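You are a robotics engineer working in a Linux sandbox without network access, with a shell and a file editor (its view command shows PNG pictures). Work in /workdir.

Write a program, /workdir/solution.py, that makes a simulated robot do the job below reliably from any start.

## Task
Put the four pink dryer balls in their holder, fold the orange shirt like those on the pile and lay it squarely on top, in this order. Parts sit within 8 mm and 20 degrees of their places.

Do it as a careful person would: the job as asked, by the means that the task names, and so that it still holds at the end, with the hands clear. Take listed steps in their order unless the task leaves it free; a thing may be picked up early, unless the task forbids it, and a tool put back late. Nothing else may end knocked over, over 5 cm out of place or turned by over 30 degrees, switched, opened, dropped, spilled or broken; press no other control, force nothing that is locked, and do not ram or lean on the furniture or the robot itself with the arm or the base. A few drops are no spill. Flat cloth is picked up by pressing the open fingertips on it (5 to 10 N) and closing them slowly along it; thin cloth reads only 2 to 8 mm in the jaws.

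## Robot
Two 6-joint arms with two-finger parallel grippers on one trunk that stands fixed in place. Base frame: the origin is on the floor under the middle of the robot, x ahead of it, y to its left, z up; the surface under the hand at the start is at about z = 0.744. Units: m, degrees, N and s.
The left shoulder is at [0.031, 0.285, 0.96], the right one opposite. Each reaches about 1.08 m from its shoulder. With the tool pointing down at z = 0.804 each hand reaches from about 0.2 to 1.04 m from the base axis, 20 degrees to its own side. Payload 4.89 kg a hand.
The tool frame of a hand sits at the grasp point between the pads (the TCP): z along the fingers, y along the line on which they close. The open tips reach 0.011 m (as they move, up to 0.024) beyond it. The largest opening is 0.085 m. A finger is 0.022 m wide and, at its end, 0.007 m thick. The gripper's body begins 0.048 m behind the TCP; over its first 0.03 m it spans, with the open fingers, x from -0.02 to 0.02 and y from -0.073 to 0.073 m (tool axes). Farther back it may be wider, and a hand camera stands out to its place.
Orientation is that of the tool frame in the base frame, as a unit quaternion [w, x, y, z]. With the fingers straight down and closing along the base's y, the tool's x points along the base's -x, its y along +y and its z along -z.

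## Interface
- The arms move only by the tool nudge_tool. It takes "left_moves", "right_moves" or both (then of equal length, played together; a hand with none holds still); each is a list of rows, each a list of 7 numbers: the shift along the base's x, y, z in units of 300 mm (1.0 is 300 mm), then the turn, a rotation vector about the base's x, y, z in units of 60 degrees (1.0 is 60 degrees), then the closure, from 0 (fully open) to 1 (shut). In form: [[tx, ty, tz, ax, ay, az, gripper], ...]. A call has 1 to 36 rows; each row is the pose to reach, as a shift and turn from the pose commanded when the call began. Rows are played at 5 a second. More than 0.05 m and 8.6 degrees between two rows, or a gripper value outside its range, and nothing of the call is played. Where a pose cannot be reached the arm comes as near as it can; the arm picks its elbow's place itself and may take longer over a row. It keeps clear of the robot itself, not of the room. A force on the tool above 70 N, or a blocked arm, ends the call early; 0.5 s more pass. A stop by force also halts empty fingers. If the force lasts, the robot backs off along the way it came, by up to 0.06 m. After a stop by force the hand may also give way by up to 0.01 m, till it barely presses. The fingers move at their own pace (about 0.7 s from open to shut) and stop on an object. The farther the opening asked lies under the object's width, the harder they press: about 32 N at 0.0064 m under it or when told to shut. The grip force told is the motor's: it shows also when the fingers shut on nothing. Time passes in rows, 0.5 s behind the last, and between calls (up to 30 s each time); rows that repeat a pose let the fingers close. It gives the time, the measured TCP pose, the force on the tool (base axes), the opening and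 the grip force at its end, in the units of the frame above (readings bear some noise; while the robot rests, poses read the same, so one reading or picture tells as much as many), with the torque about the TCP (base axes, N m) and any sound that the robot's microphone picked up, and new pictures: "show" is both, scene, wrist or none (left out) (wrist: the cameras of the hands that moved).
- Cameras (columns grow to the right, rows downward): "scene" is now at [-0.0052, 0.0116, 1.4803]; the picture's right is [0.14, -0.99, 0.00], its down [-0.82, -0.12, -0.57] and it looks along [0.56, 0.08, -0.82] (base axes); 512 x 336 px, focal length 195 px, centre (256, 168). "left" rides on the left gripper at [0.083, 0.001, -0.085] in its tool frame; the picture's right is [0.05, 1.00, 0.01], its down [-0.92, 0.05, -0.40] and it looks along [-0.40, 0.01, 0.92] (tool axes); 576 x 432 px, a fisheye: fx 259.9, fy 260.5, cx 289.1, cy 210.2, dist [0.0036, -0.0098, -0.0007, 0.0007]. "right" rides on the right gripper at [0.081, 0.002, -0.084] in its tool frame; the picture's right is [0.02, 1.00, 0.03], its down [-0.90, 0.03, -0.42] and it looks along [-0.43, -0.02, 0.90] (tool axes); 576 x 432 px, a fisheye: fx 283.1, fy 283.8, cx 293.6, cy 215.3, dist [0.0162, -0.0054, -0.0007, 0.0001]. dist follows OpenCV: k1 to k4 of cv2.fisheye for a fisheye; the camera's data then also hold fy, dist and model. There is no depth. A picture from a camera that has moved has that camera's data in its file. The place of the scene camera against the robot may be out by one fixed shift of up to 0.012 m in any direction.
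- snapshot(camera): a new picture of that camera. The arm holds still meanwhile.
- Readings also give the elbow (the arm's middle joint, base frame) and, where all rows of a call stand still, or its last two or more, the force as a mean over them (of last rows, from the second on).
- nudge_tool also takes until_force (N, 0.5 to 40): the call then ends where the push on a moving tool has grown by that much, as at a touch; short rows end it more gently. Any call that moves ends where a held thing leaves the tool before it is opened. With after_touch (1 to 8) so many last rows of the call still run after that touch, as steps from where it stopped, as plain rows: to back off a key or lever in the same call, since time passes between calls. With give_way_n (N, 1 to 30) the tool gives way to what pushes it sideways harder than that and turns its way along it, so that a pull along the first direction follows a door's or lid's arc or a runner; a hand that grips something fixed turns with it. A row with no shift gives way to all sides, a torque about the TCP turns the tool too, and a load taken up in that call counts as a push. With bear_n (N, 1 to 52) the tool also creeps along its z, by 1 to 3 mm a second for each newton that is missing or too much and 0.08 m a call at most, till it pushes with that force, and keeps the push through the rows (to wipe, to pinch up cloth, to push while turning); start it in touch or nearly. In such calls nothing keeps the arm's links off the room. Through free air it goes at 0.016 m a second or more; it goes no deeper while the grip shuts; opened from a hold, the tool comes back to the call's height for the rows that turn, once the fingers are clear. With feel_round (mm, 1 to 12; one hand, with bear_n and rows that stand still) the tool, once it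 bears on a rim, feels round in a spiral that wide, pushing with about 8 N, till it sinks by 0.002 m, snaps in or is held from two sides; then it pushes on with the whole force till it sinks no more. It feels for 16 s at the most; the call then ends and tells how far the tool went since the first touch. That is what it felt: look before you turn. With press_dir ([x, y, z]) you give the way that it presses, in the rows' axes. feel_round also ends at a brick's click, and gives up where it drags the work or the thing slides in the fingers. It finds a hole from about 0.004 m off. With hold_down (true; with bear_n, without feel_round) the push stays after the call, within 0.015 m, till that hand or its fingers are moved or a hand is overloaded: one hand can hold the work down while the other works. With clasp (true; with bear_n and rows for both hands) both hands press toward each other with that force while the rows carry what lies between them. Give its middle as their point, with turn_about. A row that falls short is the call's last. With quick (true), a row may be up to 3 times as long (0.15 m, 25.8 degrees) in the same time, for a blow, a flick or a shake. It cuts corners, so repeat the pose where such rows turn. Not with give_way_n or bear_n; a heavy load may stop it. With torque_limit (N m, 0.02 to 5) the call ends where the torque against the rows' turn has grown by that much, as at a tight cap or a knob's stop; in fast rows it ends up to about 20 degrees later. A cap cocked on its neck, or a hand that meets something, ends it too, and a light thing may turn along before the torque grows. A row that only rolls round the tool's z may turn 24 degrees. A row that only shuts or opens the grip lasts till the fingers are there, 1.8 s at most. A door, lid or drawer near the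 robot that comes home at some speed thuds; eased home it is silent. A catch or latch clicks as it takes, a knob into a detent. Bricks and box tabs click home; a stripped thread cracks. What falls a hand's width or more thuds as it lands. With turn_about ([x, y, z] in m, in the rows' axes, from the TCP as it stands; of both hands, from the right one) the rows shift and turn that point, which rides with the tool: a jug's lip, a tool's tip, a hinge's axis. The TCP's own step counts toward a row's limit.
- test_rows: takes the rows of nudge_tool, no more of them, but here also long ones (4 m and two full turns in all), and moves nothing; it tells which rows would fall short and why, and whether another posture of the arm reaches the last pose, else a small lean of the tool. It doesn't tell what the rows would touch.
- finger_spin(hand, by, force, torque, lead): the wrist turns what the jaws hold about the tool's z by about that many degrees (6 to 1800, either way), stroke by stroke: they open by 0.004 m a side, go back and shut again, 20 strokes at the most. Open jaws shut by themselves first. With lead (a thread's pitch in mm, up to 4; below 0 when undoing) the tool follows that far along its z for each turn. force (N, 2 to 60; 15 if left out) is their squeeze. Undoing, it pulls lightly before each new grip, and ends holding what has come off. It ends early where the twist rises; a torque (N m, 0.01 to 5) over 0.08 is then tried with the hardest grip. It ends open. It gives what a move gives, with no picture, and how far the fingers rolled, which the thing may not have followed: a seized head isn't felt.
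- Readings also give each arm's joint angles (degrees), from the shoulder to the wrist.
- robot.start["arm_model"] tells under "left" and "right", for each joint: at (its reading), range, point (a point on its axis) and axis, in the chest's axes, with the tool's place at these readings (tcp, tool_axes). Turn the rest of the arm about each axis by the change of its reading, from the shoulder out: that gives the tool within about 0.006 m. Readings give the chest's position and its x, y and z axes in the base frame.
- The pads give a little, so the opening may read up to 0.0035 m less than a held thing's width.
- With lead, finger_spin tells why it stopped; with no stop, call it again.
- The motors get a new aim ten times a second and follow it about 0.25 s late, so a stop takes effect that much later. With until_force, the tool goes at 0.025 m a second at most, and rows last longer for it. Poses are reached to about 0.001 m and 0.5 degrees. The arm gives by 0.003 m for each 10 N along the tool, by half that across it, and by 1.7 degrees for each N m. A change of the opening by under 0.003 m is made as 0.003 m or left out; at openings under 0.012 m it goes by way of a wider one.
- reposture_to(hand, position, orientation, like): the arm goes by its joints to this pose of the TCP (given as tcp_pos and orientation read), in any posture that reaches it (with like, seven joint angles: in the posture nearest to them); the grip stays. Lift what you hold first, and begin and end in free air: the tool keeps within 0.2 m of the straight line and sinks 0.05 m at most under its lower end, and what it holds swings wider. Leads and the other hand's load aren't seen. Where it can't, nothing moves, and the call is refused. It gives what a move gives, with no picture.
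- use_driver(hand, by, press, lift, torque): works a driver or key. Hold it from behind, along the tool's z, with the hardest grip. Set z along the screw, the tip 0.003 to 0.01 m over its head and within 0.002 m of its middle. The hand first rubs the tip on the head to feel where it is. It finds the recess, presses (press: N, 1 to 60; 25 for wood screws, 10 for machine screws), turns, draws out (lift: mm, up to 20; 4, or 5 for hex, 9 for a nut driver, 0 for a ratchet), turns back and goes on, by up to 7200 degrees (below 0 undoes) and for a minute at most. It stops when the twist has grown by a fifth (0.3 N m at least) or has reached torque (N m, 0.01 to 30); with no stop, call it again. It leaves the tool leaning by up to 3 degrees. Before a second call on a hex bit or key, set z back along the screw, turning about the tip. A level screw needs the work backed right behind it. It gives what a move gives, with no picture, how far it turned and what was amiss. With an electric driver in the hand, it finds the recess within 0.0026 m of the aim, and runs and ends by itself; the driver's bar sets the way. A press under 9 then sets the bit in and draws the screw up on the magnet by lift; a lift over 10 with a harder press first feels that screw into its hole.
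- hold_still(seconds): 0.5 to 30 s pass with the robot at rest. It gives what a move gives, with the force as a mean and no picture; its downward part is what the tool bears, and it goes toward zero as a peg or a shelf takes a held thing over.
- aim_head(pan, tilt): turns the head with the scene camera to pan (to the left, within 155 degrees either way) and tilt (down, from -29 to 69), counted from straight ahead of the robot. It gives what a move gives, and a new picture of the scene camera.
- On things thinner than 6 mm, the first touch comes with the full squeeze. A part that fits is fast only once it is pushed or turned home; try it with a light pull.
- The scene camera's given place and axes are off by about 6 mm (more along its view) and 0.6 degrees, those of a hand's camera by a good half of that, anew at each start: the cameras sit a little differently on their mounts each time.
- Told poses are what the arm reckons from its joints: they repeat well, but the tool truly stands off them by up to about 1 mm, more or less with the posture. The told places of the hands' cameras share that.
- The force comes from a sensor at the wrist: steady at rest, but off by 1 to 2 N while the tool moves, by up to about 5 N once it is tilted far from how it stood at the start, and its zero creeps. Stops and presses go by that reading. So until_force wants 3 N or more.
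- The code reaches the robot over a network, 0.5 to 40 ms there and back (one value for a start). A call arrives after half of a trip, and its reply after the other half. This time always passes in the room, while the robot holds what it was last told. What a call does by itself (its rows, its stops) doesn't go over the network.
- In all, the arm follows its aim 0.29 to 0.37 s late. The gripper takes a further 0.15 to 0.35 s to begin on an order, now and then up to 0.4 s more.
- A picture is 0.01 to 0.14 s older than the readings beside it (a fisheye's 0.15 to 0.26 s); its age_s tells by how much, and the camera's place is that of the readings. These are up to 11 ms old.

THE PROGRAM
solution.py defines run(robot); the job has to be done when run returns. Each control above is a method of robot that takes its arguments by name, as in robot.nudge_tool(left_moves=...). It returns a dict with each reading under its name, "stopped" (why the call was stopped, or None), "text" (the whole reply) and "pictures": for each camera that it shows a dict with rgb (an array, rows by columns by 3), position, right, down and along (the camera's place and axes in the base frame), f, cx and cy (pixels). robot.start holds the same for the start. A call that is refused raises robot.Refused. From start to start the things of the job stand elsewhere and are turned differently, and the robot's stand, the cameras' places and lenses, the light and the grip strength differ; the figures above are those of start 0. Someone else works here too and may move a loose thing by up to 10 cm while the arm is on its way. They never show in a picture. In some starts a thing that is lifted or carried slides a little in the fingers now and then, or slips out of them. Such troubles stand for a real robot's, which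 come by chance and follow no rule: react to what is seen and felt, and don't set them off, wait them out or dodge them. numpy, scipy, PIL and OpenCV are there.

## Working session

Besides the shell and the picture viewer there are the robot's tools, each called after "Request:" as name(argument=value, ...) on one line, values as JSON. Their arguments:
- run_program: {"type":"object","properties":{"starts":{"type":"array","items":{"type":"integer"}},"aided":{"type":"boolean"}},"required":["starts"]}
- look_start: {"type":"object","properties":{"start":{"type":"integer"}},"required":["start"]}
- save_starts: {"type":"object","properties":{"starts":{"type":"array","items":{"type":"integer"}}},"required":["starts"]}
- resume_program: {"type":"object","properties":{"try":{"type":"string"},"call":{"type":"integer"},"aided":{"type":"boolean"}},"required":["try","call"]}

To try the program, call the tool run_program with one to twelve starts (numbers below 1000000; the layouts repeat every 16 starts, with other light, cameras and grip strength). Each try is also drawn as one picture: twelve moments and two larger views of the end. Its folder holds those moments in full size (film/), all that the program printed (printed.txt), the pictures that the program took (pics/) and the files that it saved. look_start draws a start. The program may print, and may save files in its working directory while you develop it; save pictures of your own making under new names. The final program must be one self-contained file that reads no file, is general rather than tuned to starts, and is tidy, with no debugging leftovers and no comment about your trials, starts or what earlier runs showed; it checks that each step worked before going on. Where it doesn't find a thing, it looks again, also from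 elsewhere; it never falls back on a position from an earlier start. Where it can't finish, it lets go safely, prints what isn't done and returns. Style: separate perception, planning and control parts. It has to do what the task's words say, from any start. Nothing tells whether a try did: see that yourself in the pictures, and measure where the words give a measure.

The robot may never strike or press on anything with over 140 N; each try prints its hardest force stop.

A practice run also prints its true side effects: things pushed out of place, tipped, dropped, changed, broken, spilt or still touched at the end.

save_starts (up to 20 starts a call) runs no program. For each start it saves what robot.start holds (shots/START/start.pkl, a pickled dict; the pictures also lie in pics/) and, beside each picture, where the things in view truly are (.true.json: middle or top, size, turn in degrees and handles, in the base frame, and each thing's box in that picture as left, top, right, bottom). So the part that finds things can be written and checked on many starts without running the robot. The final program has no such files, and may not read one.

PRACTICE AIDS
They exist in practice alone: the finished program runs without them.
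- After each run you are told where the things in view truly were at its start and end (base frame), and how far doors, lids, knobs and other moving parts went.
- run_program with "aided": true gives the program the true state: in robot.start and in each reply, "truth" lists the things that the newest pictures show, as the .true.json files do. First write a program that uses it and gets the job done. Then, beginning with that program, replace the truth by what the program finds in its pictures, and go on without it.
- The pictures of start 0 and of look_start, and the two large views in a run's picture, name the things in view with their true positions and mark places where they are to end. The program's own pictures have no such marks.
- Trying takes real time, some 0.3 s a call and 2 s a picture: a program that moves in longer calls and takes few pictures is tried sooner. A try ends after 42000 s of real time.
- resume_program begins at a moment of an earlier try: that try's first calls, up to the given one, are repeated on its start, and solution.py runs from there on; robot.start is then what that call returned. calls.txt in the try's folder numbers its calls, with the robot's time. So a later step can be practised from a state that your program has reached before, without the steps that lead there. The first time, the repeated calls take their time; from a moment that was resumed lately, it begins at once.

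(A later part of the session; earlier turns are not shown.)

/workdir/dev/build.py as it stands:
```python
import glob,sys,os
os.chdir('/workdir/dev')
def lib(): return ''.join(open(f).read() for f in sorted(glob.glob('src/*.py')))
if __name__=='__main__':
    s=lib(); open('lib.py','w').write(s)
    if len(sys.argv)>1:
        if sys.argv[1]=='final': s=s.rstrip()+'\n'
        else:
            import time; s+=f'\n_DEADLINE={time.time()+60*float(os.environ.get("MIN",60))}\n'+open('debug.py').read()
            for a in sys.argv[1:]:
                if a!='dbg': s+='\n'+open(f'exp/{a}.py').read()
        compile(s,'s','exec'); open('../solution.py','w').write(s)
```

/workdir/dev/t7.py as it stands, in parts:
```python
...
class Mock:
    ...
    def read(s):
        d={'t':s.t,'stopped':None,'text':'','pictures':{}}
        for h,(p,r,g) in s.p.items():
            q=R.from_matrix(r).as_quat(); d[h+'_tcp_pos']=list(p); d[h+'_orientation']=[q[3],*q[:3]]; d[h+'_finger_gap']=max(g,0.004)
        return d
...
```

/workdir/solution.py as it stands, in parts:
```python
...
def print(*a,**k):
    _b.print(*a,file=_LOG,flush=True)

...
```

```bash
cd /workdir/dev && cat src/50_run.py && cat exp/pre.py exp/lab.py exp/full.py debug.py
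```

```text
def fold_and_stack(rig, scene):
    """Fold the shirt and lay it on the pile, beginning again till it lies there neatly."""
    unfolding, folding, stacking = (step(rig, scene) for step in (Unfolding, Folding, Stacking))
    stacking.look_at_pile()
    while True:
        try:
            shape, packet = folding.run(*unfolding.run())
            flaw = fold_flaw(shape, packet, scene.pile)
            if flaw is None or rig.time > PATIENCE:
                spare = 0.007 if rig.time < 0.6 * PATIENCE else 0.0
                flaw = stack_flaw(*stacking.run(shape, packet), scene.pile, spare)
        except Setback as setback:
            flaw = str(setback)
        if flaw is None:
            return
        if rig.time > PATIENCE:
            raise Stuck(flaw)
        print(f"Beginning again with the shirt: {flaw}.")
        unfolding.put_down()


def run(robot):
    rig = Rig(robot)
    scene = Scene(rig)
    undone = ["the balls are not all in their holder", "the shirt does not lie neatly folded on the pile"]
    try:
        scene.survey()
        BallStowing(rig, scene).run()
        del undone[0]
        fold_and_stack(rig, scene)
        undone = ["a ball has left the holder"]
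        BallStowing(rig, scene).run()
        print("Done: the balls are in their holder and the folded shirt lies on the pile.")
    except (Stuck, robot.Refused) as reason:
        BallStowing(rig, scene).put_down()
        ClothHandling(rig, scene).put_down()
        print(f"Not done: {' and '.join(undone)} ({reason}).")
import os
START=int(os.getcwd().split('start')[-1].split('_')[0]) if 'start' in os.getcwd() else -1
def _save(sc): _pickle.dump({k:(v.__dict__ if k=='table' else tuple(v) if isinstance(v,Box) else v) for k,v in sc.__dict__.items() if k!='rig'},open('scene.pkl','wb'))
def _restore(rig,run):
    sc=Scene(rig); d=_pickle.load(open(f'/workdir/runs/{run}/scene.pkl','rb')); sc.__dict__.update(d)
    sc.table=Table(d['table']['corner'],d['table']['yaw'],d['table']['z']); sc.holder=Box(*d['holder']); sc.pile=Box(*d['pile']); return sc
def _begin(robot):
    robot=_Spy(robot); rig=Rig(robot); sc=Scene(rig)
    sc.survey(); BallStowing(rig,sc).run(); _save(sc); print('BALLS DONE',robot.n); return robot,rig,sc
def _mirror(P):
    P=np.array(P,float); return np.vstack([P,P[::-1]*[-1,1]])
def _stereo(cl, frame, v, level, tag, h=0.26):
    hand=nearer_hand(frame.to_base([0,v])); pics=[]
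    cl.view(frame.to_base([0,v]), level+h, 0.05); base=cl.rig.aim[hand]
    for d in ((0,0),(0,.06),(-.06,0),(0,-.06)):
        if any(d): cl.rig.move(Leg({hand:Pose(base.pos+at(d,0))},BRISK),pause(2))
        pics.append(cl.rig.robot.snapshot(camera=hand)['pictures'][hand])
    t=cl.rig.robot.shirt; z=cl.scene.z+level
    if t: print('STEREO',tag,cl.rig.robot.n,f"top {1000*(t['top_z']-z):.0f} mean {1000*(t['centre'][2]-z):.0f}")
    _pickle.dump({'pics':pics,'frame':(frame.to_base([0,v]),frame.yaw),'z':z,'truth':t,'tag':tag},open(f'st{cl.rig.robot.n:03d}_{tag}.pkl','wb'))
def _pat(cl, places, level, lean=68, gap=0.06, low=0.012, yaw=None):
    hand=nearer_hand(*places); z=cl.scene.z+level
    rot=tool_axes(outward_yaw(hand,places[0]) if yaw is None else nearest_yaw(hand,places[0],yaw),lean)
    P=lambda p,h:{hand:tips_pose(at(p,z+h),rot,gap)}
    print('PAT strain',[strain(hand,P(p,low)[hand],cl.scene.ground) for p in places])
    cl.travel(P(places[0],.06),*[l for p in places for l in (Leg(P(p,.05)),Leg(P(p,low),.12),pause(1),Leg(P(p,.05),.12))])
def _resume(robot,run):
    robot=_Spy(robot); rig=Rig(robot); sc=_restore(rig,run); _save(sc); return rig,sc
def _fmt(x):
    if isinstance(x,Silhouette): return f'<area {x.area:.3f}>'
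    if isinstance(x,dict): return '{'+' '.join(f'{k}:{_fmt(v)}' for k,v in x.items())+'}'
    if isinstance(x,(tuple,list,np.ndarray)): return '('+','.join(_fmt(v) for v in x)+')'
    return f'{x:.3f}' if isinstance(x,float) else str(x)
def _trace(owner,name):
    f=owner[name] if isinstance(owner,dict) else getattr(owner,name)
    def g(*a,**k):
        r=f(*a,**k); print('   >',name,_fmt(r)); return r
    if isinstance(owner,dict): owner[name]=g
    else: setattr(owner,name,g)
for _n in ('find_body','find_sleeve_end','sleeve_turned_under','shows_front','find_neckline','hanging_length','plan_fold_frame','plan_cuff_frame','find_top_shirt','collar_grip'): _trace(globals(),_n)
for _n in ('span','rectangle'): _trace(Silhouette,_n)
_pc=plan_carry
def plan_carry(*a):
    c=_pc(*a)
    if c: print('   > carry',_fmt(c.grips),[[np.degrees(np.arcsin(np.abs(p.rot[2,1::-1]))).round().tolist() for p in st.values()] for st in c.laying])
    return c
def _logged(name):
    f=globals()[name]
    def g(shape,packet,pile,*a):
        print('   FLAW',name,f(shape,packet,pile,*a),'size',_fmt(packet.size),'pile',_fmt(pile.size),'out',_fmt(float(np.percentile(box_distance(packet,shape.outline),99))),'off',_fmt(Frame(pile.centre,pile.yaw).to_local(packet.centre)),'skew',_fmt(float(wrap(packet.yaw-pile.yaw))))
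        return f(shape,packet,pile,*a) if _STRICT else None
    globals()[name]=g
_STRICT=True
_logged('fold_flaw'); _logged('stack_flaw')
_plain_run,_plain_fold=run,fold_and_stack
def fold_and_stack(rig,scene):
    _save(scene); print('BALLS DONE',rig.robot.n)
    try: return _plain_fold(rig,scene)
    finally: _save(scene)
def run(robot):
    import traceback
    try: _plain_run(_Spy(robot))
    except Exception: print(traceback.format_exc())
# ---- development logging (not part of the final program)
import time as _time, pickle as _pickle, sys as _sys
_T0=_time.time()
class _Spy:
    def __init__(s,r):
        s._r=r; s.n=0; s.start=r.start; s.Refused=r.Refused; s.truth=r.start.get('truth'); s.t=r.start.get('t',0); s.log=[]; s.shirt=None; s.cpu=_time.process_time()
    def __getattr__(s,name):
        f=getattr(s._r,name)
        def g(**kw):
            cpu=_time.process_time()-s.cpu
            if _time.time()>_DEADLINE: raise SystemExit('development deadline')
            r=f(**kw); s.n+=1
            fr=_sys._getframe(1); who=[]
            while fr and len(who)<3:
                if fr.f_code.co_name not in('_play','move','<genexpr>','<listcomp>','look','travel','_go','g'): who.append(fr.f_code.co_name)
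                fr=fr.f_back
            who='<'.join(who)
            if 't' in r:
                hs=[h for h in HANDS if h+'_moves' in kw]
                print(f"[{s.n}] {who} rows={len(kw[hs[0]+'_moves']) if hs else name}{'q' if kw.get('quick') else ''} dt={r['t']-s.t:.1f} t={r['t']:.1f} real={_time.time()-_T0:.0f}"+(f" cpu={cpu:.1f}" if cpu>.15 else ''),
                      *[f"{h[0]}:{np.round(r[h+'_tcp_pos'],3).tolist()} F{r[h+'_wrist_force']} g{r[h+'_finger_gap']*1000:.1f}".replace(', ',',') for h in hs], 'STOP '+str(r['stopped']) if r['stopped'] else '',flush=True)
                extra=[l for l in r['text'].split('\n') if not l.startswith(('t:','left_','right_','chest','head pan','left joints','right joints'))]
                if extra: print('     TEXT',' | '.join(extra)[:400])
                s.t=r['t']
            if r.get('truth'):
                s.truth=r['truth']
                for t in s.truth:
                    if 'orange' in t['name']: s.shirt=t
            for c,p in (r.get('pictures') or {}).items():
                _pickle.dump({'pic':p,'truth':r.get('truth'),'who':who},open(f'v{s.n:03d}_{c}.pkl','wb'))
            s.cpu=_time.process_time()
            return r
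        return g
def _shirt(robot,tag=''):
    robot.snapshot(camera='scene'); t=robot.shirt
    if t: print('   SHIRT',tag,robot.n,{k:t.get(k) for k in('centre','top_z','own_corners','neck','lies_open')},flush=True)
    return t
import builtins as _b
_LOG=open('log.txt','w')
def print(*a,**k):
    _b.print(*a,file=_LOG,flush=True)
```

```bash
cd /workdir/dev && cat judge.py && cat src/40_job.py
```

```text
"judge.py batch [starts]: last look at the pile of a final build, against the true outline of the pile's top shirt"
import cv2,sys,os,glob; from util import *; from lib import *
ims=[]
runs=sorted(glob.glob(f'/workdir/runs/{sys.argv[1]}_*'))
if sys.argv[2:]: runs=[r for r in runs if r.split('start')[1] in sys.argv[2:]]
cell=.0006 if len(runs)>6 else .00042
for r in runs:
    s=int(r.split('start')[1]); T=truth(s%16)
    ps=[t for t in T if 'folded' in t['name']]
    if not ps:
        for k in (16,32,48):
            try: ps=ps or [t for t in truth(s%16+k) if 'folded' in t['name']]
            except Exception: pass
    p=max(ps,key=lambda t:t['centre'][2]); z=[t for t in T if 'holder' in t['name']][0]['foot_top_z'][0]
    C=np.array(p['corners'])[:,:2]; c=C.mean(0)
    class Tb:
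        def margin(self,pl): return np.ones(np.asarray(pl).shape[:-1])
    tb=Tb(); tb.z=z
    fs=[f for f in sorted(glob.glob(r+'/pics/*.png')) if 'scene' not in f]
    over=[f for f in fs if (lambda d:distance(d['position'][:2],c)<.12 and d['position'][2]>z+.3)(json.load(open(f[:-4]+'.json')))]
    pile=None
    for f in over:
        pile=find_top_shirt(View(load(f)),tb,c)
        if pile: break
    e=[C[k]-C[k-1] for k in range(4)]; yaw=pile.yaw+np.mean([wrap(yaw_of(x)-pile.yaw,90) for x in e])
    F=Frame(c,yaw); L=F.to_local(C); size=2*np.abs(L).mean(0)
    v=View(load(over[-1])); sh=Silhouette(v,tb,c,z+PILE_HEIGHT+.014); b=sh.rectangle(yaw)
    lo,hi=np.percentile(F.to_local(sh.outline),(2,98),axis=0); oh=(np.array([-lo,hi])-size/2)*1000
    n=find_neckline(v,sh.z+.016,Frame(edge_middle(b,1),b.yaw+180),.025,(.025,.07))
    print(s,'pile',(size*1000).round(),'shirt',(b.size[::-1]*1000).round(),'off',(F.to_local(b.centre)*1000).round(),'yaw %.0f'%wrap(b.yaw-yaw),'overhang R,fold,L,collar',oh.ravel().round(),'stick %.0f'%(1000*box_distance(b,sh.outline).max()),'neck %.2f u=%.0f'%(n[0],n[1][0]*1000))
    P=[q for q in (find_top_shirt(View(load(f)),tb,c) for f in over) if q and q.size.min()>.155][-1]; G=Frame(P.centre,P.yaw); l2,h2=np.percentile(G.to_local(sh.outline),(2,98),axis=0); print('     same camera: off',(G.to_local(b.centre)*1000).round(),'yaw %.0f'%wrap(b.yaw-P.yaw),'overhang',((np.array([-l2,h2])-P.size[::-1]/2-PILE_ROUNDING)*1000).ravel().round())
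    cs=Frame(b.centre,b.yaw).to_base(mirrored([(.5,.5),(.5,-.5)])*b.size[::-1]); print('     corners short',(-1000*sh.depth(cs)).round(),'of pile corners',(-1000*sh.depth(Frame(pile.centre,pile.yaw).to_base(mirrored([(.5,.5),(.5,-.5)])*pile.size[::-1]))).round(),'dent %.0f'%(-1000*box_distance(b,sh.outline).min()))
    im,px=inframe(v,F,z+.088,-.125,.125,-.125,.125,cell,0)
    cv2.polylines(im,[px(L)],True,(0,0,255),1); ims.append(label(im,str(s)))
grid(ims,4 if len(runs)>6 else 3)
# ======================================================================================
# The job
# ======================================================================================

PATIENCE = 1200  # seconds after which no new attempt at the shirt is begun


class Scene:
    """What is known of the table and the things on it, and the looks that keep it fresh."""

    LOOKOUTS = ((0.55, 0.33), (0.68, 0.22), (0.4, 0.55), (0.38, 0.25))
    WORKSPACE = Grid((0.65, 0.0), 1.0, 0.004)

    def __init__(self, rig):
        self.rig = rig
        self.z = NOMINAL_TABLE_Z
        self.table = self.holder = self.pile = self.heap = None
        self.balls = []
        self.bearing = 0.0

    @property
    def clear_z(self):
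        return self.z + 0.15

    def overview(self, lookout):
        x, y = self.LOOKOUTS[lookout % len(self.LOOKOUTS)]
        swing = turn(UP, np.clip(self.bearing, -25, 25))
        poses = {hand: Pose(swing @ [x, y * SIDE[hand], self.z + 0.38], swing @ tool_axes(0), FULL_GAP)
                 for hand in HANDS}
        self.rig.travel(poses, self.clear_z, pause(2))
        return [self.rig.look(camera) for camera in ("scene",) + HANDS]

    def survey(self):
        """Find everything, measuring the table's height by touch."""
        views = []
        for lookout in range(len(self.LOOKOUTS)):
            views += self.overview(lookout)
            if self._identify(views):
                break
            views.append(self.rig.face(at(0.7 * heading(self.bearing), self.z)))
        else:
            raise Stuck("the table, the holder, the pile or the shirt was not found")
        self._feel_height()
        self._identify(views)

    def _identify(self, views):
        def nearest_sighting(finder, place_of):
            seen = [(view, finder(view, self.WORKSPACE, self.z)) for view in views]
            seen = [(distance(view.pos[:2], place_of(found)) / (view.pos[2] - self.z), found)
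                    for view, found in seen if found is not None]
            return min(seen, key=lambda sighting: sighting[0])[1] if seen else None

        holder = nearest_sighting(find_holder, lambda box: box.centre)
        pile = nearest_sighting(find_pile, lambda box: box.centre)
        heap = nearest_sighting(find_heap, lambda place: place)
        places = [box.centre for box in (holder, pile) if box] + ([] if heap is None else [heap])
        if places:
            self.bearing = yaw_of(np.mean(places, axis=0))
        if len(places) < 3:
            return False
        table = find_table(views, self.z, np.array(places))
        if table is None:
            return False
        self.holder, self.pile, self.heap, self.table = holder, pile, heap, table
        self.list_balls(views)
        return True

    def list_balls(self, views):
        """Merge the balls of several views, trusting the steepest sighting of each."""
        seen = [(distance(view.pos[:2], ball) / (view.pos[2] - self.z), ball)
                for view in views for ball in find_balls(view, self.WORKSPACE, self.z)]
        self.balls = []
        for slant, ball in sorted(seen, key=lambda sighting: sighting[0]):
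            if (slant < 1.6 and self.table.margin(ball) > -0.02
                    and all(distance(ball, known) > 0.042 for known in self.balls)):
                self.balls.append(ball)

    def room(self, places, but=None):
        """Free distance round places, up to the holder, the pile and the balls."""
        free = np.minimum(box_distance(self.holder, places), box_distance(self.pile, places) - 0.01)
        for ball in self.balls:
            if but is None or distance(ball, but) > 0.03:
                free = np.minimum(free, np.linalg.norm(places[..., :2] - ball, axis=-1) - BALL_RADIUS)
        return free

    def ground(self, places, radii):
        """The height of the highest known thing within a radius of each place; a wall backs the table."""
        return self.z + np.max([PILE_HEIGHT * (box_distance(self.pile, places) < radii + 0.01),
                                2.4 * BALL_RADIUS * (box_distance(self.holder, places) < radii),
                                1.0 * (self.table.depth_of(places) + radii > self.table.DEPTH - 0.02)], axis=0)

    def free_spot(self, hands, near):
        """An empty place on the table that the hands reach with their fingers down."""
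        places = Grid(near, 0.6, 0.03).places().reshape(-1, 2)
        free = np.minimum(self.room(places), self.table.margin(places))
        free = np.minimum(free, np.linalg.norm(places - self.heap, axis=1) - 0.13)
        merit = np.minimum(free, 0.12) - 0.1 * np.linalg.norm(places - near, axis=1)
        for place in places[np.argsort(-merit)]:
            if all(reaches(hand, at(place, self.z + rise), tool_axes(outward_yaw(hand, place)), 0.03)
                   for hand in hands for rise in (0.0, 0.16)):
                return place
        raise Stuck("no free place on the table is within reach")

    def _feel_height(self):
        spot = self.free_spot(["right"], (self.heap + self.pile.centre) / 2)
        above = Pose(at(spot, self.z + 0.045), tool_axes(outward_yaw("right", spot)), 0.0)
        self.rig.travel({"right": above}, self.clear_z, pause())
        height = self.rig.touch_down("right", 0.055)
        if height is None:
            raise Stuck("the table's top was not felt")
        self.z = self.table.z = height
        self.rig.move(Leg({"right": Pose(at(spot, self.clear_z))}))


class BallStowing:
    """Takes the loose balls to the holder's cells, one by one."""

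    GRASP_HEIGHT = 0.036
    SEATED = 0.014

    def __init__(self, rig, scene):
        self.rig, self.scene = rig, scene

    def run(self):
        scene = self.scene
        for attempt in range(16):
            loose = [ball for ball in scene.balls if not self._seated(ball)]
            if loose and self._stow(min(loose, key=lambda ball: distance(ball, scene.holder.centre))):
                continue
            if not loose and not self._empty_cells(self._holder_hand()):
                return
            views = scene.overview(attempt)
            grid = Grid(scene.holder.centre, 0.3, 0.003)
            sightings = (find_holder(view, grid, scene.z) for view in reversed(views))
            scene.holder = next((box for box in sightings if box), scene.holder)
            scene.list_balls(views)
            self._empty_cells(self._holder_hand())
        raise Stuck("not all four balls are in the holder")

    def _seated(self, ball):
        return min(distance(ball, cell) for cell in holder_cells(self.scene.holder)) < self.SEATED

    def _holder_hand(self):
        return min(HANDS, key=lambda hand: distance(ARM_BASE[hand][:2], self.scene.holder.centre))

    def _go(self, hand, pose):
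        """Bring a hand to rest at a pose while the other one waits on its own side."""
        idle = OTHER[hand]
        aside = Pose(np.array([0.45, 0.5 * SIDE[idle], self.scene.z + 0.36]), tool_axes(0))
        self.rig.travel({hand: pose, idle: aside}, self.scene.clear_z, pause(2))

    def _holds_ball(self, hand):
        return self.rig.aim[hand].gap < 0.03 < self.rig.gap(hand)

    def _refresh_balls(self, hand, view, centre, radius):
        """Replace what is known of the balls round a place by what a close view shows."""
        scene = self.scene
        seen = find_balls(view, Grid(centre, radius + 0.04, 0.0015), scene.z)
        if self._holds_ball(hand):
            toward_held = unit(self.rig.aim[hand].pos - view.pos)
            seen = [ball for ball in seen
                    if unit(at(ball, scene.z + BALL_RADIUS) - view.pos) @ toward_held < 0.955]
        seen = [ball for ball in seen if distance(ball, centre) < radius]
        scene.balls = seen + [ball for ball in scene.balls if distance(ball, centre) >= radius
                              and all(distance(ball, new) > 0.04 for new in seen)]
        return seen

    def _empty_cells(self, hand):
        """Look at the holder from above and return its empty cells."""
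        scene = self.scene
        for height in (0.26, 0.26, 0.38, 0.26, 0.45, 0.26):
            self._go(hand, viewpoint(hand, at(scene.holder.centre, scene.z), height))
            view = self.rig.look(hand)
            holder = find_holder(view, Grid(scene.holder.centre, 0.25, 0.001), scene.z)
            if holder is None:
                continue
            shift = distance(holder.centre, scene.holder.centre)
            scene.holder = holder
            if shift < 0.025 and height < 0.3:
                balls = self._refresh_balls(hand, view, holder.centre, 0.085)
                return [cell for cell in holder_cells(holder)
                        if all(distance(cell, ball) > self.SEATED for ball in balls)]
        raise Stuck("the ball holder is no longer to be seen")

    def _stow(self, ball):
        """Take one ball to the holder, or nearer to the hand that reaches the holder."""
        hand = self._holder_hand()
        if self._grasp_pose(hand, ball) is not None:
            return self._pick(hand, ball) and self._put_in_holder(hand)
        hand = OTHER[hand]
        if not self._pick(hand, ball):
            return False
        self.put_down()
        return True

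    def put_down(self):
        """Set a ball that is in hand on a free place that both hands reach."""
        scene = self.scene
        for hand in filter(self._holds_ball, HANDS):
            spot = scene.free_spot(HANDS, self.rig.aim[hand].pos[:2])
            self._go(hand, Pose(at(spot, scene.z + self.GRASP_HEIGHT + 0.012), tool_axes(outward_yaw(hand, spot))))
            self.rig.touch_down(hand, 0.025)
            self._let_go(hand)
            scene.balls.append(spot)

    def _grasp_pose(self, hand, ball):
        scene = self.scene
        lifted = 0.012 if box_distance(scene.holder, ball) < 0 else 0.0
        middle = at(ball, scene.z + BALL_RADIUS + lifted)
        rot = plan_ball_grasp(hand, middle, lambda spots: scene.room(spots, but=ball))
        if rot is None:
            return None
        return Pose(middle - (self.GRASP_HEIGHT - BALL_RADIUS) * rot[:, 2], rot, 0.078)

    def _pick(self, hand, ball):
        rig, scene = self.rig, self.scene
        back = 0.13
        for _ in range(7):
            grasp = self._grasp_pose(hand, ball)
            if grasp is None:
                return False
            self._go(hand, grasp._replace(pos=grasp.pos - back * grasp.rot[:, 2]))
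            seen = self._refresh_balls(hand, rig.look(hand), ball, 0.13 if back > 0.1 else 0.035)
            seen = [found for found in seen if not self._seated(found)]
            if not seen:
                if back > 0.1:
                    return False
                back = 0.16
                continue
            found = min(seen, key=lambda place: distance(place, ball))
            shift, ball = found - ball, found
            if back < 0.1 and np.linalg.norm(shift) < 0.01:
                break
            back = 0.055 if np.linalg.norm(shift) < 0.03 else 0.13
        else:
            return False
        goal = grasp.pos + at(shift, 0)
        arrived = rig.move(Leg({hand: Pose(goal - 0.04 * grasp.rot[:, 2])}, SLOW), Leg({hand: Pose(goal)}, SLOW))
        if arrived:
            rig.move(Leg({hand: Pose(gap=0.056)}), Leg({hand: Pose(gap=0.02)}))
        lifted = goal + 0.02 * UP
        rig.move(Leg({hand: Pose(lifted)}, SLOW), Leg({hand: Pose(lifted - 0.11 * grasp.rot[:, 2])}))
        scene.balls = [known for known in scene.balls if distance(known, ball) > 0.02]
        return self._holds_ball(hand)

    def _put_in_holder(self, hand):
        rig, scene = self.rig, self.scene
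        for _ in range(4):
            cells = self._empty_cells(hand)
            if not self._holds_ball(hand):
                return False
            if not cells:
                raise Stuck("the holder has no empty cell for the ball in hand")
            cell = max(cells, key=lambda place: distance(place, ARM_BASE[hand][:2]))
            rot = plan_ball_release(hand, at(cell, scene.z + 0.04), scene.holder)
            if rot is None:
                raise Stuck("the holder is out of reach")
            beyond = tip_reach(rig.gap(hand)) - (self.GRASP_HEIGHT - BALL_RADIUS)
            tips_below = beyond * abs(rot[2, 2]) + FINGER_WIDTH / 2 * abs(rot[2, 0])
            rim = scene.z + HOLDER_HEIGHT * scene.holder.size.mean() / 0.123
            goal = at(cell, rim + tips_below + 0.002) - (self.GRASP_HEIGHT - BALL_RADIUS) * rot[:, 2]
            self._go(hand, Pose(goal + 0.05 * UP, rot))
            if not self._holds_ball(hand):
                return False
            if holder_in_place(rig.look(hand), scene.holder, scene.z):
                break
        else:
            raise Stuck("the holder does not stay in place")
        rig.move(Leg({hand: Pose(goal + 0.018 * UP)}, SLOW))
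        rig.move(Leg({hand: Pose(goal)}, 0.025), until_force=5)
        self._let_go(hand)
        self._empty_cells(hand)
        return True

    def _let_go(self, hand):
        here = self.rig.aim[hand]
        self.rig.move(Leg({hand: Pose(gap=min(self.rig.gap(hand) + 0.01, FULL_GAP))}), pause(2),
                      Leg({hand: Pose(here.pos + 0.02 * UP - 0.03 * here.rot[:, 2])}, SLOW),
                      Leg({hand: Pose(here.pos + 0.05 * UP - 0.07 * here.rot[:, 2])}))
```

```bash
cd /workdir/dev && MIN=125 python3 build.py pre lab full v1 && python3 -c "import ast;ast.parse(open('/workdir/solution.py').read());print('ok')"
```

```text
ok
```

Request:
run_program(starts=[161,177,193,209,225,241,257,273,289,305,321,337], aided=true)

```text
start 161: the simulator could not run this start; take another

start 177: the simulator could not run this start; take another

start 193: the simulator could not run this start; take another

start 209: the simulator could not run this start; take another

start 225: the simulator could not run this start; take another

start 241: the simulator could not run this start; take another

start 257: the simulator could not run this start; take another

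start 273: the simulator could not run this start; take another

start 289: the simulator could not run this start; take another

start 305: the simulator could not run this start; take another

start 321: the simulator could not run this start; take another

start 337: the simulator could not run this start; take another
```

```bash
ls -la /workdir/runs | tail -16; for d in /workdir/runs/039*; do echo $d; ls $d | head; tail -3 $d/log.txt; done 2>&1 | head -80; df -h /workdir /tmp; free -g; nproc
```

```text
drwxr-xr-x   4 agent agent 4096 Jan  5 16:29 038_start128
drwxr-xr-x   4 agent agent 4096 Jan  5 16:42 038_start129
drwxr-xr-x   4 agent agent 4096 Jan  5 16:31 038_start130
drwxr-xr-x   4 agent agent 4096 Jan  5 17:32 038_start145
drwxr-xr-x   4 agent agent 4096 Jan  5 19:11 039_start161
drwxr-xr-x   4 agent agent 4096 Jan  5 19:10 039_start177
drwxr-xr-x   4 agent agent 4096 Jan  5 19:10 039_start193
drwxr-xr-x   4 agent agent 4096 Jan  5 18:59 039_start209
drwxr-xr-x   4 agent agent 4096 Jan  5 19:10 039_start225
drwxr-xr-x   4 agent agent 4096 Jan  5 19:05 039_start241
drwxr-xr-x   4 agent agent 4096 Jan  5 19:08 039_start257
drwxr-xr-x   4 agent agent 4096 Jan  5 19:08 039_start273
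drwxr-xr-x   4 agent agent 4096 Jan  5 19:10 039_start289
drwxr-xr-x   4 agent agent 4096 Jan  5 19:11 039_start305
drwxr-xr-x   4 agent agent 4096 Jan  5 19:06 039_start321
drwxr-xr-x   4 agent agent 4096 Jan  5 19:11 039_start337
/workdir/runs/039_start161
log.txt
pics
printed.txt
scene.pkl
solution.py
v002_scene.pkl
v003_left.pkl
v004_right.pkl
v005_scene.pkl
v007_scene.pkl
[169] _carry1<_carry_by_collar<run rows=36 dt=7.8 t=369.9 real=5458 r:[0.265,-0.68,0.973] F[0.0,1.5,-0.6] g7.6 
[170] _carry1<_carry_by_collar<run rows=6 dt=1.8 t=371.7 real=5504 r:[0.251,-0.699,0.973] F[-0.1,0.9,-1.0] g7.6 
STATE over 171 centre [3, -89] neck [5, -46] 163 top 175 [[-73, -47], [-65, -135], [79, -124], [66, -22]]
/workdir/runs/039_start177
log.txt
pics
printed.txt
scene.pkl
solution.py
v002_scene.pkl
v003_left.pkl
v004_right.pkl
v005_scene.pkl
v007_scene.pkl
[204] release<_lay_by_cuffs<run rows=4 dt=1.5 t=439.1 real=5400 l:[0.726,0.126,0.833] F[-1.2,0.6,-0.5] g39.7 r:[0.409,-0.569,0.833] F[0.0,0.8,-0.2] g40.0 
[205] view<silhouette<_lay_by_cuffs rows=10q dt=2.9 t=442.0 real=5425 l:[0.42,0.58,1.037] F[-0.8,0.5,-0.5] g84.8 r:[0.652,-0.261,1.052] F[0.1,0.5,0.2] g84.8 
[207] pinch<_lay_by_hem<run rows=20q dt=10.5 t=452.5 real=5537 l:[0.789,-0.181,0.764] F[-1.5,-0.7,2.1] g2.4 r:[0.72,-0.39,0.763] F[0.6,2.1,3.3] g4.5 
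/workdir/runs/039_start193
log.txt
pics
printed.txt
scene.pkl
solution.py
v002_scene.pkl
v003_left.pkl
v004_right.pkl
v005_scene.pkl
v007_scene.pkl
[169] _carry_by_collar<run<fold_and_stack rows=1 dt=2.1 t=381.0 real=5354 r:[0.711,-0.229,0.771] F[0.8,-0.1,1.8] g8.8 
[170] _carry_by_collar<run<fold_and_stack rows=10q dt=3.6 t=384.6 real=5461 l:[0.421,0.581,1.036] F[0.0,-0.4,0.3] g85.3 
[172] _carry1<_carry_by_collar<run rows=13 dt=3.4 t=388.0 real=5558 r:[0.644,-0.197,0.967] F[0.9,-0.4,0.6] g8.5 
/workdir/runs/039_start209
log.txt
pics
printed.txt
scene.pkl
solution.py
v002_scene.pkl
v003_left.pkl
v004_right.pkl
v005_scene.pkl
v007_scene.pkl
[167] _carry_by_collar<run<fold_and_stack rows=3 dt=6.0 t=358.2 real=5395 r:[0.729,-0.248,0.77] F[0.0,1.1,-1.3] g30.4 
[168] _carry_by_collar<run<fold_and_stack rows=1 dt=1.8 t=360.0 real=5440 r:[0.729,-0.248,0.77] F[0.0,0.3,-1.1] g9.1 
[169] _carry_by_collar<run<fold_and_stack rows=11q dt=3.7 t=363.7 real=5538 l:[0.421,0.58,1.036] F[-0.8,0.0,0.3] g84.7 
/workdir/runs/039_start225
log.txt
pics
printed.txt
scene.pkl
solution.py
v002_scene.pkl
v003_left.pkl
v004_right.pkl
v005_scene.pkl
v007_scene.pkl
[175] _carry1<_carry_by_collar<run rows=36 dt=7.9 t=379.6 real=5394 r:[0.273,-0.671,0.978] F[-1.3,-1.6,-2.7] g8.5 
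[176] _carry1<_carry_by_collar<run rows=7 dt=2.0 t=381.6 real=5444 r:[0.254,-0.698,0.978] F[-1.8,-1.8,-2.9] g8.5 
STATE over 177 centre [1, -89] neck [-1, -41] 171 top 181 [[-49, -26], [-83, -137], [76, -135], [66, -16]]
/workdir/runs/039_start241
log.txt
pics
printed.txt
scene.pkl
solution.py
v002_scene.pkl
v003_left.pkl
v004_right.pkl
v005_scene.pkl
Filesystem      Size  Used Avail Use% Mounted on
/dev/vda        252G  9.1G   73G  12% /
/dev/vda        252G  9.1G   73G  12% /
               total        used        free      shared  buff/cache   available
Mem:               3           0           3           0           0           3
Swap:              0           0           0
2
```

```bash
cd /workdir/runs; for d in 039*; do echo "== $d"; cat $d/printed.txt | head -5; grep -E "VARIANT|STATE|FLAW|Beginning" $d/log.txt; tail -1 $d/log.txt | cut -c1-150; ls $d | grep -v pkl | tr '\n' ' '; echo; done; ls /workdir/runs/038_start129
```

```text
== 039_start161
VARIANT 2
   FLAW fold_flaw None size (0.169,0.169) pile (0.169,0.166) out 0.006 off (0.789,-0.184) skew 73.667
STATE over 171 centre [3, -89] neck [5, -46] 163 top 175 [[-73, -47], [-65, -135], [79, -124], [66, -22]]
STATE over 171 centre [3, -89] neck [5, -46] 163 top 175 [[-73, -47], [-65, -135], [79, -124], [66, -22]]
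log.txt pics printed.txt solution.py 
== 039_start177
VARIANT 3
Beginning again with the shirt: the hem does not lie free.
Beginning again with the shirt: the sleeves do not lie spread.
Beginning again with the shirt: the sleeves do not lie spread.
Beginning again with the shirt: the hem does not lie free.
[207] pinch<_lay_by_hem<run rows=20q dt=10.5 t=452.5 real=5537 l:[0.789,-0.181,0.764] F[-1.5,-0.7,2.1] g2.4 r:[0.72,-0.39,0.763] F[0.6,2.1,3.3] g4.5 
log.txt pics printed.txt solution.py 
== 039_start193
VARIANT 0
   FLAW fold_flaw the collar does not show in the middle on top size (0.172,0.168) pile (0.173,0.169) out 0.004 off (0.802,-0.177) skew 72.017
[172] _carry1<_carry_by_collar<run rows=13 dt=3.4 t=388.0 real=5558 r:[0.644,-0.197,0.967] F[0.9,-0.4,0.6] g8.5 
log.txt pics printed.txt solution.py 
== 039_start209
VARIANT 1
   FLAW fold_flaw None size (0.169,0.162) pile (0.170,0.166) out 0.004 off (0.767,-0.200) skew 61.424
[169] _carry_by_collar<run<fold_and_stack rows=11q dt=3.7 t=363.7 real=5538 l:[0.421,0.58,1.036] F[-0.8,0.0,0.3] g84.7 
log.txt pics printed.txt solution.py 
== 039_start225
VARIANT 2
   FLAW fold_flaw None size (0.170,0.181) pile (0.169,0.166) out 0.006 off (0.772,-0.216) skew 59.838
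STATE over 177 centre [1, -89] neck [-1, -41] 171 top 181 [[-49, -26], [-83, -137], [76, -135], [66, -16]]
STATE over 177 centre [1, -89] neck [-1, -41] 171 top 181 [[-49, -26], [-83, -137], [76, -135], [66, -16]]
log.txt pics printed.txt solution.py 
== 039_start241
VARIANT 3
   FLAW fold_flaw None size (0.158,0.150) pile (0.168,0.164) out 0.004 off (0.786,-0.200) skew 56.169
[175] _carry1<_carry_by_collar<run rows=36 dt=7.9 t=373.8 real=5517 r:[0.275,-0.68,0.957] F[3.2,-2.1,-0.1] g9.5 
log.txt pics printed.txt solution.py 
== 039_start257
VARIANT 0
   FLAW fold_flaw None size (0.166,0.161) pile (0.171,0.167) out 0.004 off (0.787,-0.168) skew 77.980
[166] _carry1<_carry_by_collar<run rows=13 dt=3.2 t=352.8 real=5426 r:[0.628,-0.206,0.957] F[-0.3,-0.6,-1.0] g7.5 
log.txt pics printed.txt solution.py 
== 039_start273
VARIANT 1
   FLAW fold_flaw None size (0.172,0.161) pile (0.169,0.166) out 0.006 off (0.762,-0.189) skew 67.629
[171] _carry1<_carry_by_collar<run rows=13 dt=3.4 t=370.9 real=5432 r:[0.634,-0.195,0.965] F[1.3,2.0,-3.4] g11.5 
log.txt pics printed.txt solution.py 
== 039_start289
VARIANT 2
   FLAW fold_flaw something sticks out of the folded shirt size (0.160,0.167) pile (0.165,0.161) out 0.016 off (0.805,-0.168) skew 81.916
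[170] _carry_by_collar<run<fold_and_stack rows=10q dt=2.7 t=382.9 real=5482 l:[0.42,0.579,1.036] F[-0.7,0.0,0.5] g85.3 
log.txt pics printed.txt solution.py 
== 039_start305
VARIANT 3
   FLAW fold_flaw None size (0.164,0.172) pile (0.168,0.164) out 0.003 off (0.790,-0.182) skew 78.960
STATE over 174 centre [2, -84] neck [-1, -23] 166 top 167 [[-55, -22], [-71, -138], [75, -122], [61, -13]]
STATE over 174 centre [2, -84] neck [-1, -23] 166 top 167 [[-55, -22], [-71, -138], [75, -122], [61, -13]]
log.txt pics printed.txt solution.py 
== 039_start321
VARIANT 0
   FLAW fold_flaw None size (0.171,0.171) pile (0.174,0.170) out 0.007 off (0.772,-0.198) skew 61.197
[172] _carry1<_carry_by_collar<run rows=36 dt=7.9 t=383.7 real=5504 r:[0.284,-0.651,0.974] F[-2.5,1.9,-0.6] g8.3 
log.txt pics printed.txt solution.py 
== 039_start337
VARIANT 1
   FLAW fold_flaw None size (0.167,0.157) pile (0.171,0.168) out 0.007 off (0.770,-0.178) skew 76.028
STATE over 167 centre [4, -86] neck [13, -23] 165 top 170 [[-66, -39], [-60, -140], [75, -113], [42, -11]]
STATE lying 169 centre [5, -8] neck [13, 61] 43 top 49 [[-62, -67], [76, -55], [54, 75], [-72, 45]]
STATE opened 171 centre [4, -10] neck [12, 67] 41 top 53 [[-62, -75], [74, -58], [55, 78], [-74, 44]]
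STATE left 173 centre [4, -10] neck [12, 72] 36 top 53 [[-62, -75], [74, -58], [52, 84], [-74, 44]]
   > rectangle ((0.278,-0.748),(0.153,0.149),-67.580)
log.txt pics printed.txt solution.py 
calls.txt
film
film.png
pics
printed.txt
solution.py
```

```bash
cd /workdir/dev; cat t36.py; cat t37.py; cat t38.py; cat util.py; ls /workdir/runs/039_start337 | tr '\n' ' '; ls /workdir/runs/039_start337/pics | tr '\n' ' '
```

```text
"every close look at the strip and the packet in final-build runs"
import cv2,sys,os,glob; from util import *; from lib import *
ims=[]
for a in sys.argv[1:]:
    b,s=a.split('s'); r=f'/workdir/runs/{b}_start{s}'; s=int(s); T=truth(s%16); z=[t for t in T if 'holder' in t['name']][0]['foot_top_z'][0]
    class Tb:
        def margin(self,pl): return np.ones(np.asarray(pl).shape[:-1])
    tb=Tb(); tb.z=z; yaw=0
    for f in sorted(glob.glob(r+'/pics/*.png')):
        if 'scene' in f or int(os.path.basename(f)[:3])<110: continue
        d=json.load(open(f[:-4]+'.json')); h=d['position'][2]-z
        if not(abs(h-.29)<.012 or abs(h-.361)<.012): continue
        v=View(load(f)); sh=Silhouette(v,tb,v.pos[:2],z+.014)
        if not .02<sh.area<.09: continue
        bx=sh.rectangle(0); L=0
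        if bx.size.max()>.3: yaw=bx.yaw; w=.21
        else:
            if h>.33: L=.073; sh=Silhouette(v,tb,v.pos[:2],z+.014+L)
            bx=sh.rectangle(yaw-15*(s%16==1)); yaw=bx.yaw; w=.125
        im,px=inframe(v,Frame(bx.centre,bx.yaw),z+.014+L,-w,w,-w,w,w/160,0); ims.append(label(im[:320,:320],f'{s} {os.path.basename(f)[:-4]}'))
grid(ims,6)
"side folds of final-build runs: where the strip's shoulder edges and collar come to lie in the flat shirt's axes"
import cv2,sys,os,glob; from util import *; from lib import *
ims=[]
for r in sorted(sum([glob.glob(f'/workdir/runs/{b}_*') for b in sys.argv[1:]],[])):
    s=int(r.split('start')[1]); T=truth(s%16); z=[t for t in T if 'holder' in t['name']][0]['foot_top_z'][0]
    class Tb:
        def margin(self,pl): return np.ones(np.asarray(pl).shape[:-1])
    tb=Tb(); tb.z=z; flat=None
    for f in sorted(glob.glob(r+'/pics/*.png')):
        if 'scene' in f or int(os.path.basename(f)[:3])<100: continue
        d=json.load(open(f[:-4]+'.json')); h=d['position'][2]-z
        if abs(h-.46)<.012: flat=f
        if abs(h-.361)<.012 and flat:
            v=View(load(f)); sh=Silhouette(v,tb,v.pos[:2],z+.01)
            if not .045<sh.area<.09: continue
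            v0=View(load(flat)); s0=Silhouette(v0,tb,v0.pos[:2]+[.1,0],z+.004); F=find_body(s0,0) or find_body(s0,30) or find_body(s0,-30); flat=None
            ends=[find_sleeve_end(s0,F,SIDE[h]) for h in HANDS]; G=Frame(F.origin,F.yaw)
            paths=[side_fold_path(G,e,.072,.04) for e in ends]; hs=[nearer_hand(e,*(st[0] for st in p)) for e,p in zip(ends,paths)]
            sp=[sh.span(G,a-.005,a+.005) for a in(-.14,-.07,0,.07)]
            print(s,F.origin.round(2),'%3.0f'%F.yaw,'sc %.2f'%F.scale,''.join(h[0] for h in hs),'ends',[(G.to_local(e)*1000).round().astype(int).tolist() for e in ends],'L',[round(1000*x['left']) for x in sp],'R',[round(-1000*x['right']) for x in sp])
            a,px=inframe(v0,G,z+.004,-.43,.43,-.21,.21,.0022,0)
            for e,p in zip(ends,paths): cv2.polylines(a,[px(G.to_local([e]+[st[0] for st in p]))],False,(0,0,255),1)
            b,px=inframe(v,G,z+.01,-.12,.12,-.21,.21,.0022,0); cv2.polylines(b,[px(np.array([(0,-.21),(0,.21)]))],False,(0,0,255),1)
            ims.append(label(np.hstack([a,b]),f'{s} '+''.join(h[0] for h in hs)))
grid(ims,4)
"half folds of final-build runs: the strip's collar end (flipped) over the packet"
import cv2,sys,os,glob; from util import *; from lib import *; from lay import layouts
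ims=[]; LAY=layouts()
for r in sorted(sum([glob.glob(f'/workdir/runs/{b}_*') for b in sys.argv[1:]],[])):
    s=int(r.split('start')[1]); T=truth(s%16); z=[t for t in T if 'holder' in t['name']][0]['foot_top_z'][0]; sc=LAY[s%16]
    class Tb:
        def margin(self,pl): return np.ones(np.asarray(pl).shape[:-1])
    tb=Tb(); tb.z=z; strip=None
    for f in sorted(glob.glob(r+'/pics/*.png')):
        if 'scene' in f or int(os.path.basename(f)[:3])<100: continue
        d=json.load(open(f[:-4]+'.json')); h=d['position'][2]-z
        if abs(h-.361)<.012:
            v=View(load(f)); sh=Silhouette(v,tb,v.pos[:2],z+.01)
            if .045<sh.area<.09: strip=sh
        if abs(h-.29)<.012 and strip:
            v=View(load(f)); sh=Silhouette(v,tb,v.pos[:2],z+.014); b=strip.rectangle(-15); F=Frame(b.centre,b.yaw); bottom=b.size[0]/2
            start,end=.03-bottom,bottom-.032; edges=strip.span(F,start-.01,start+.01); info=[]
            for hand in HANDS:
                u=edges[hand]-SIDE[hand]*SHOULDER_DEPTH
                slew=min(side_grips(hand,(u,end),range(0,61,10)),key=lambda g:gripping_cost(hand,g,F,z+.02,sc.ground)).slew
                p=plan_half_fold(hand,F,u,start,end,z,sc.ground); info.append(f'{hand[0]} cam{p.grip.camera_side} slew{abs(slew):.0f} tilt{np.degrees(np.arccos(-p.path[-1].rot[2,2])):.0f}')
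            print(s,F.origin.round(2),round(F.yaw),info)
            a,px=inframe(strip.view,F,z+.01,-.11,.11,-bottom-.015,-bottom+.05,.0008,0); c,px=inframe(v,F,z+.022,-.11,.11,0.0,bottom+.02,.0008,0)
            im=np.vstack([a,c]); im[:,137]=(0,0,255); ims.append(label(im,f'{s} '+' '.join(i.split()[2] for i in info))); strip=None
grid(ims,7)
import json,numpy as np,pickle
from PIL import Image
def load(path):
    path=path.replace('.png','')
    d=json.load(open(path+'.json')); d['rgb']=np.array(Image.open(path+'.png').convert('RGB')); return d
def truth(s):
    T={}
    for c in ['scene','left','right']:
        for t in json.load(open(f'/workdir/shots/{s}/pics/000_{c}.true.json'))['things']: T[(t['name'],tuple(t['centre']))]=t
    return list(T.values())
def start(s): return pickle.load(open(f'/workdir/shots/{s}/start.pkl','rb'))
def grid(ims,cols,out='/workdir/pics/m.png'):
    h=max(i.shape[0] for i in ims);w=max(i.shape[1] for i in ims)
    M=np.zeros(((len(ims)+cols-1)//cols*h,cols*w,3),np.uint8)
    for k,i in enumerate(ims):
        if i.ndim==2: i=np.dstack([i]*3)
        M[k//cols*h:k//cols*h+i.shape[0],k%cols*w:k%cols*w+i.shape[1]]=i
    Image.fromarray(M).save(out)
import glob
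def pk(run,pat='*'):
    return sorted(glob.glob(f'/workdir/runs/{run}/v{pat}.pkl'))
def pv(f): return pickle.load(open(f,'rb'))
def label(im,t):
    import cv2
    im=np.ascontiguousarray(im).copy(); cv2.putText(im,t,(3,14),0,.45,(0,0,0),3); cv2.putText(im,t,(3,14),0,.45,(255,255,0),1); return im
def up(im): return np.ascontiguousarray(np.swapaxes(im,0,1)[::-1,::-1])
def scene(run):
    import lib
    sc=lib.Scene(None); d=pickle.load(open(f'/workdir/runs/{run}/scene.pkl','rb')); sc.__dict__.update(d)
    sc.table=lib.Table(d['table']['corner'],d['table']['yaw'],d['table']['z']); sc.holder=lib.Box(*d['holder']); sc.pile=lib.Box(*d['pile']); return sc
def shirt(d):
    r=[t for t in d['truth'] or [] if 'orange' in t['name']]; return r[0] if r else None
def inframe(v,F,z,u0,u1,v0,v1,cell,lines=0.05):
    "picture in the shirt's axes: hem up, +u left"
    import cv2
    U,V=np.meshgrid(np.arange(u1,u0,-cell),np.arange(v1,v0,-cell)); P=F._replace(scale=1).to_base(np.dstack([U,V]))
    im=cv2.remap(v.rgb,v.project(np.dstack([P,np.full(U.shape,z)])).astype(np.float32),None,cv2.INTER_CUBIC)
    im=np.clip(im*(225/max(np.percentile(im[...,0],60),40)),0,255).astype(np.uint8)
    px=lambda p:np.round((np.array([u1,v1])-p)/cell).astype(int)
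    if lines:
        for a in np.arange(-.5,.5,lines):
            for b in np.arange(-.5,.5,lines): cv2.circle(im,tuple(px(np.array([a,b])).tolist()),2 if abs(a)<1e-6 or abs(b)<1e-6 else 1,(0,0,255),-1)
    return im,px
def views(r): return [f for f in pk(r) if 'scene' not in f and pv(f)['who'].startswith('view<')]
log.txt pics printed.txt scene.pkl solution.py v002_scene.pkl v003_left.pkl v004_right.pkl v005_scene.pkl v007_scene.pkl v008_left.pkl v009_right.pkl v014_right.pkl v016_right.pkl v021_right.pkl v023_right.pkl v028_right.pkl v030_right.pkl v032_right.pkl v037_right.pkl v039_right.pkl v044_right.pkl v046_right.pkl v048_right.pkl v053_right.pkl v055_right.pkl v060_right.pkl v062_right.pkl v064_right.pkl v069_right.pkl v071_right.pkl v076_right.pkl v078_right.pkl v080_right.pkl v082_right.pkl v084_left.pkl v086_scene.pkl v088_scene.pkl v092_left.pkl v095_scene.pkl v098_right.pkl v105_right.pkl v111_right.pkl v117_right.pkl v119_right.pkl v127_right.pkl v135_right.pkl v137_right.pkl v149_right.pkl v163_right.pkl v167_right.pkl v169_right.pkl v171_right.pkl v173_right.pkl v175_right.pkl 000_left.json 000_left.png 000_right.json 000_right.png 000_scene.json 000_scene.png 002_scene.json 002_scene.png 003_left.json 003_left.png 004_right.json 004_right.png 005_scene.json 005_scene.png 007_scene.json 007_scene.png 008_left.json 008_left.png 009_right.json 009_right.png 016_right.json 016_right.png 018_right.json 018_right.png 024_right.json 024_right.png 026_right.json 026_right.png 032_right.json 032_right.png 035_right.json 035_right.png 037_right.json 037_right.png 043_right.json 043_right.png 045_right.json 045_right.png 051_right.json 051_right.png 054_right.json 054_right.png 056_right.json 056_right.png 062_right.json 062_right.png 064_right.json 064_right.png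 070_right.json 070_right.png 073_right.json 073_right.png 075_right.json 075_right.png 081_right.json 081_right.png 083_right.json 083_right.png 090_right.json 090_right.png 092_right.json 092_right.png 094_right.json 094_right.png 097_right.json 097_right.png 099_left.json 099_left.png 102_scene.json 102_scene.png 104_scene.json 104_scene.png 109_left.json 109_left.png 113_scene.json 113_scene.png 116_right.json 116_right.png 126_right.json 126_right.png 134_right.json 134_right.png 142_right.json 142_right.png 144_right.json 144_right.png 154_right.json 154_right.png 164_right.json 164_right.png 167_right.json 167_right.png 181_right.json 181_right.png 197_right.json 197_right.png 201_right.json 201_right.png 203_right.json 203_right.png 205_right.json 205_right.png 208_right.json 208_right.png 210_right.json 210_right.png 
```

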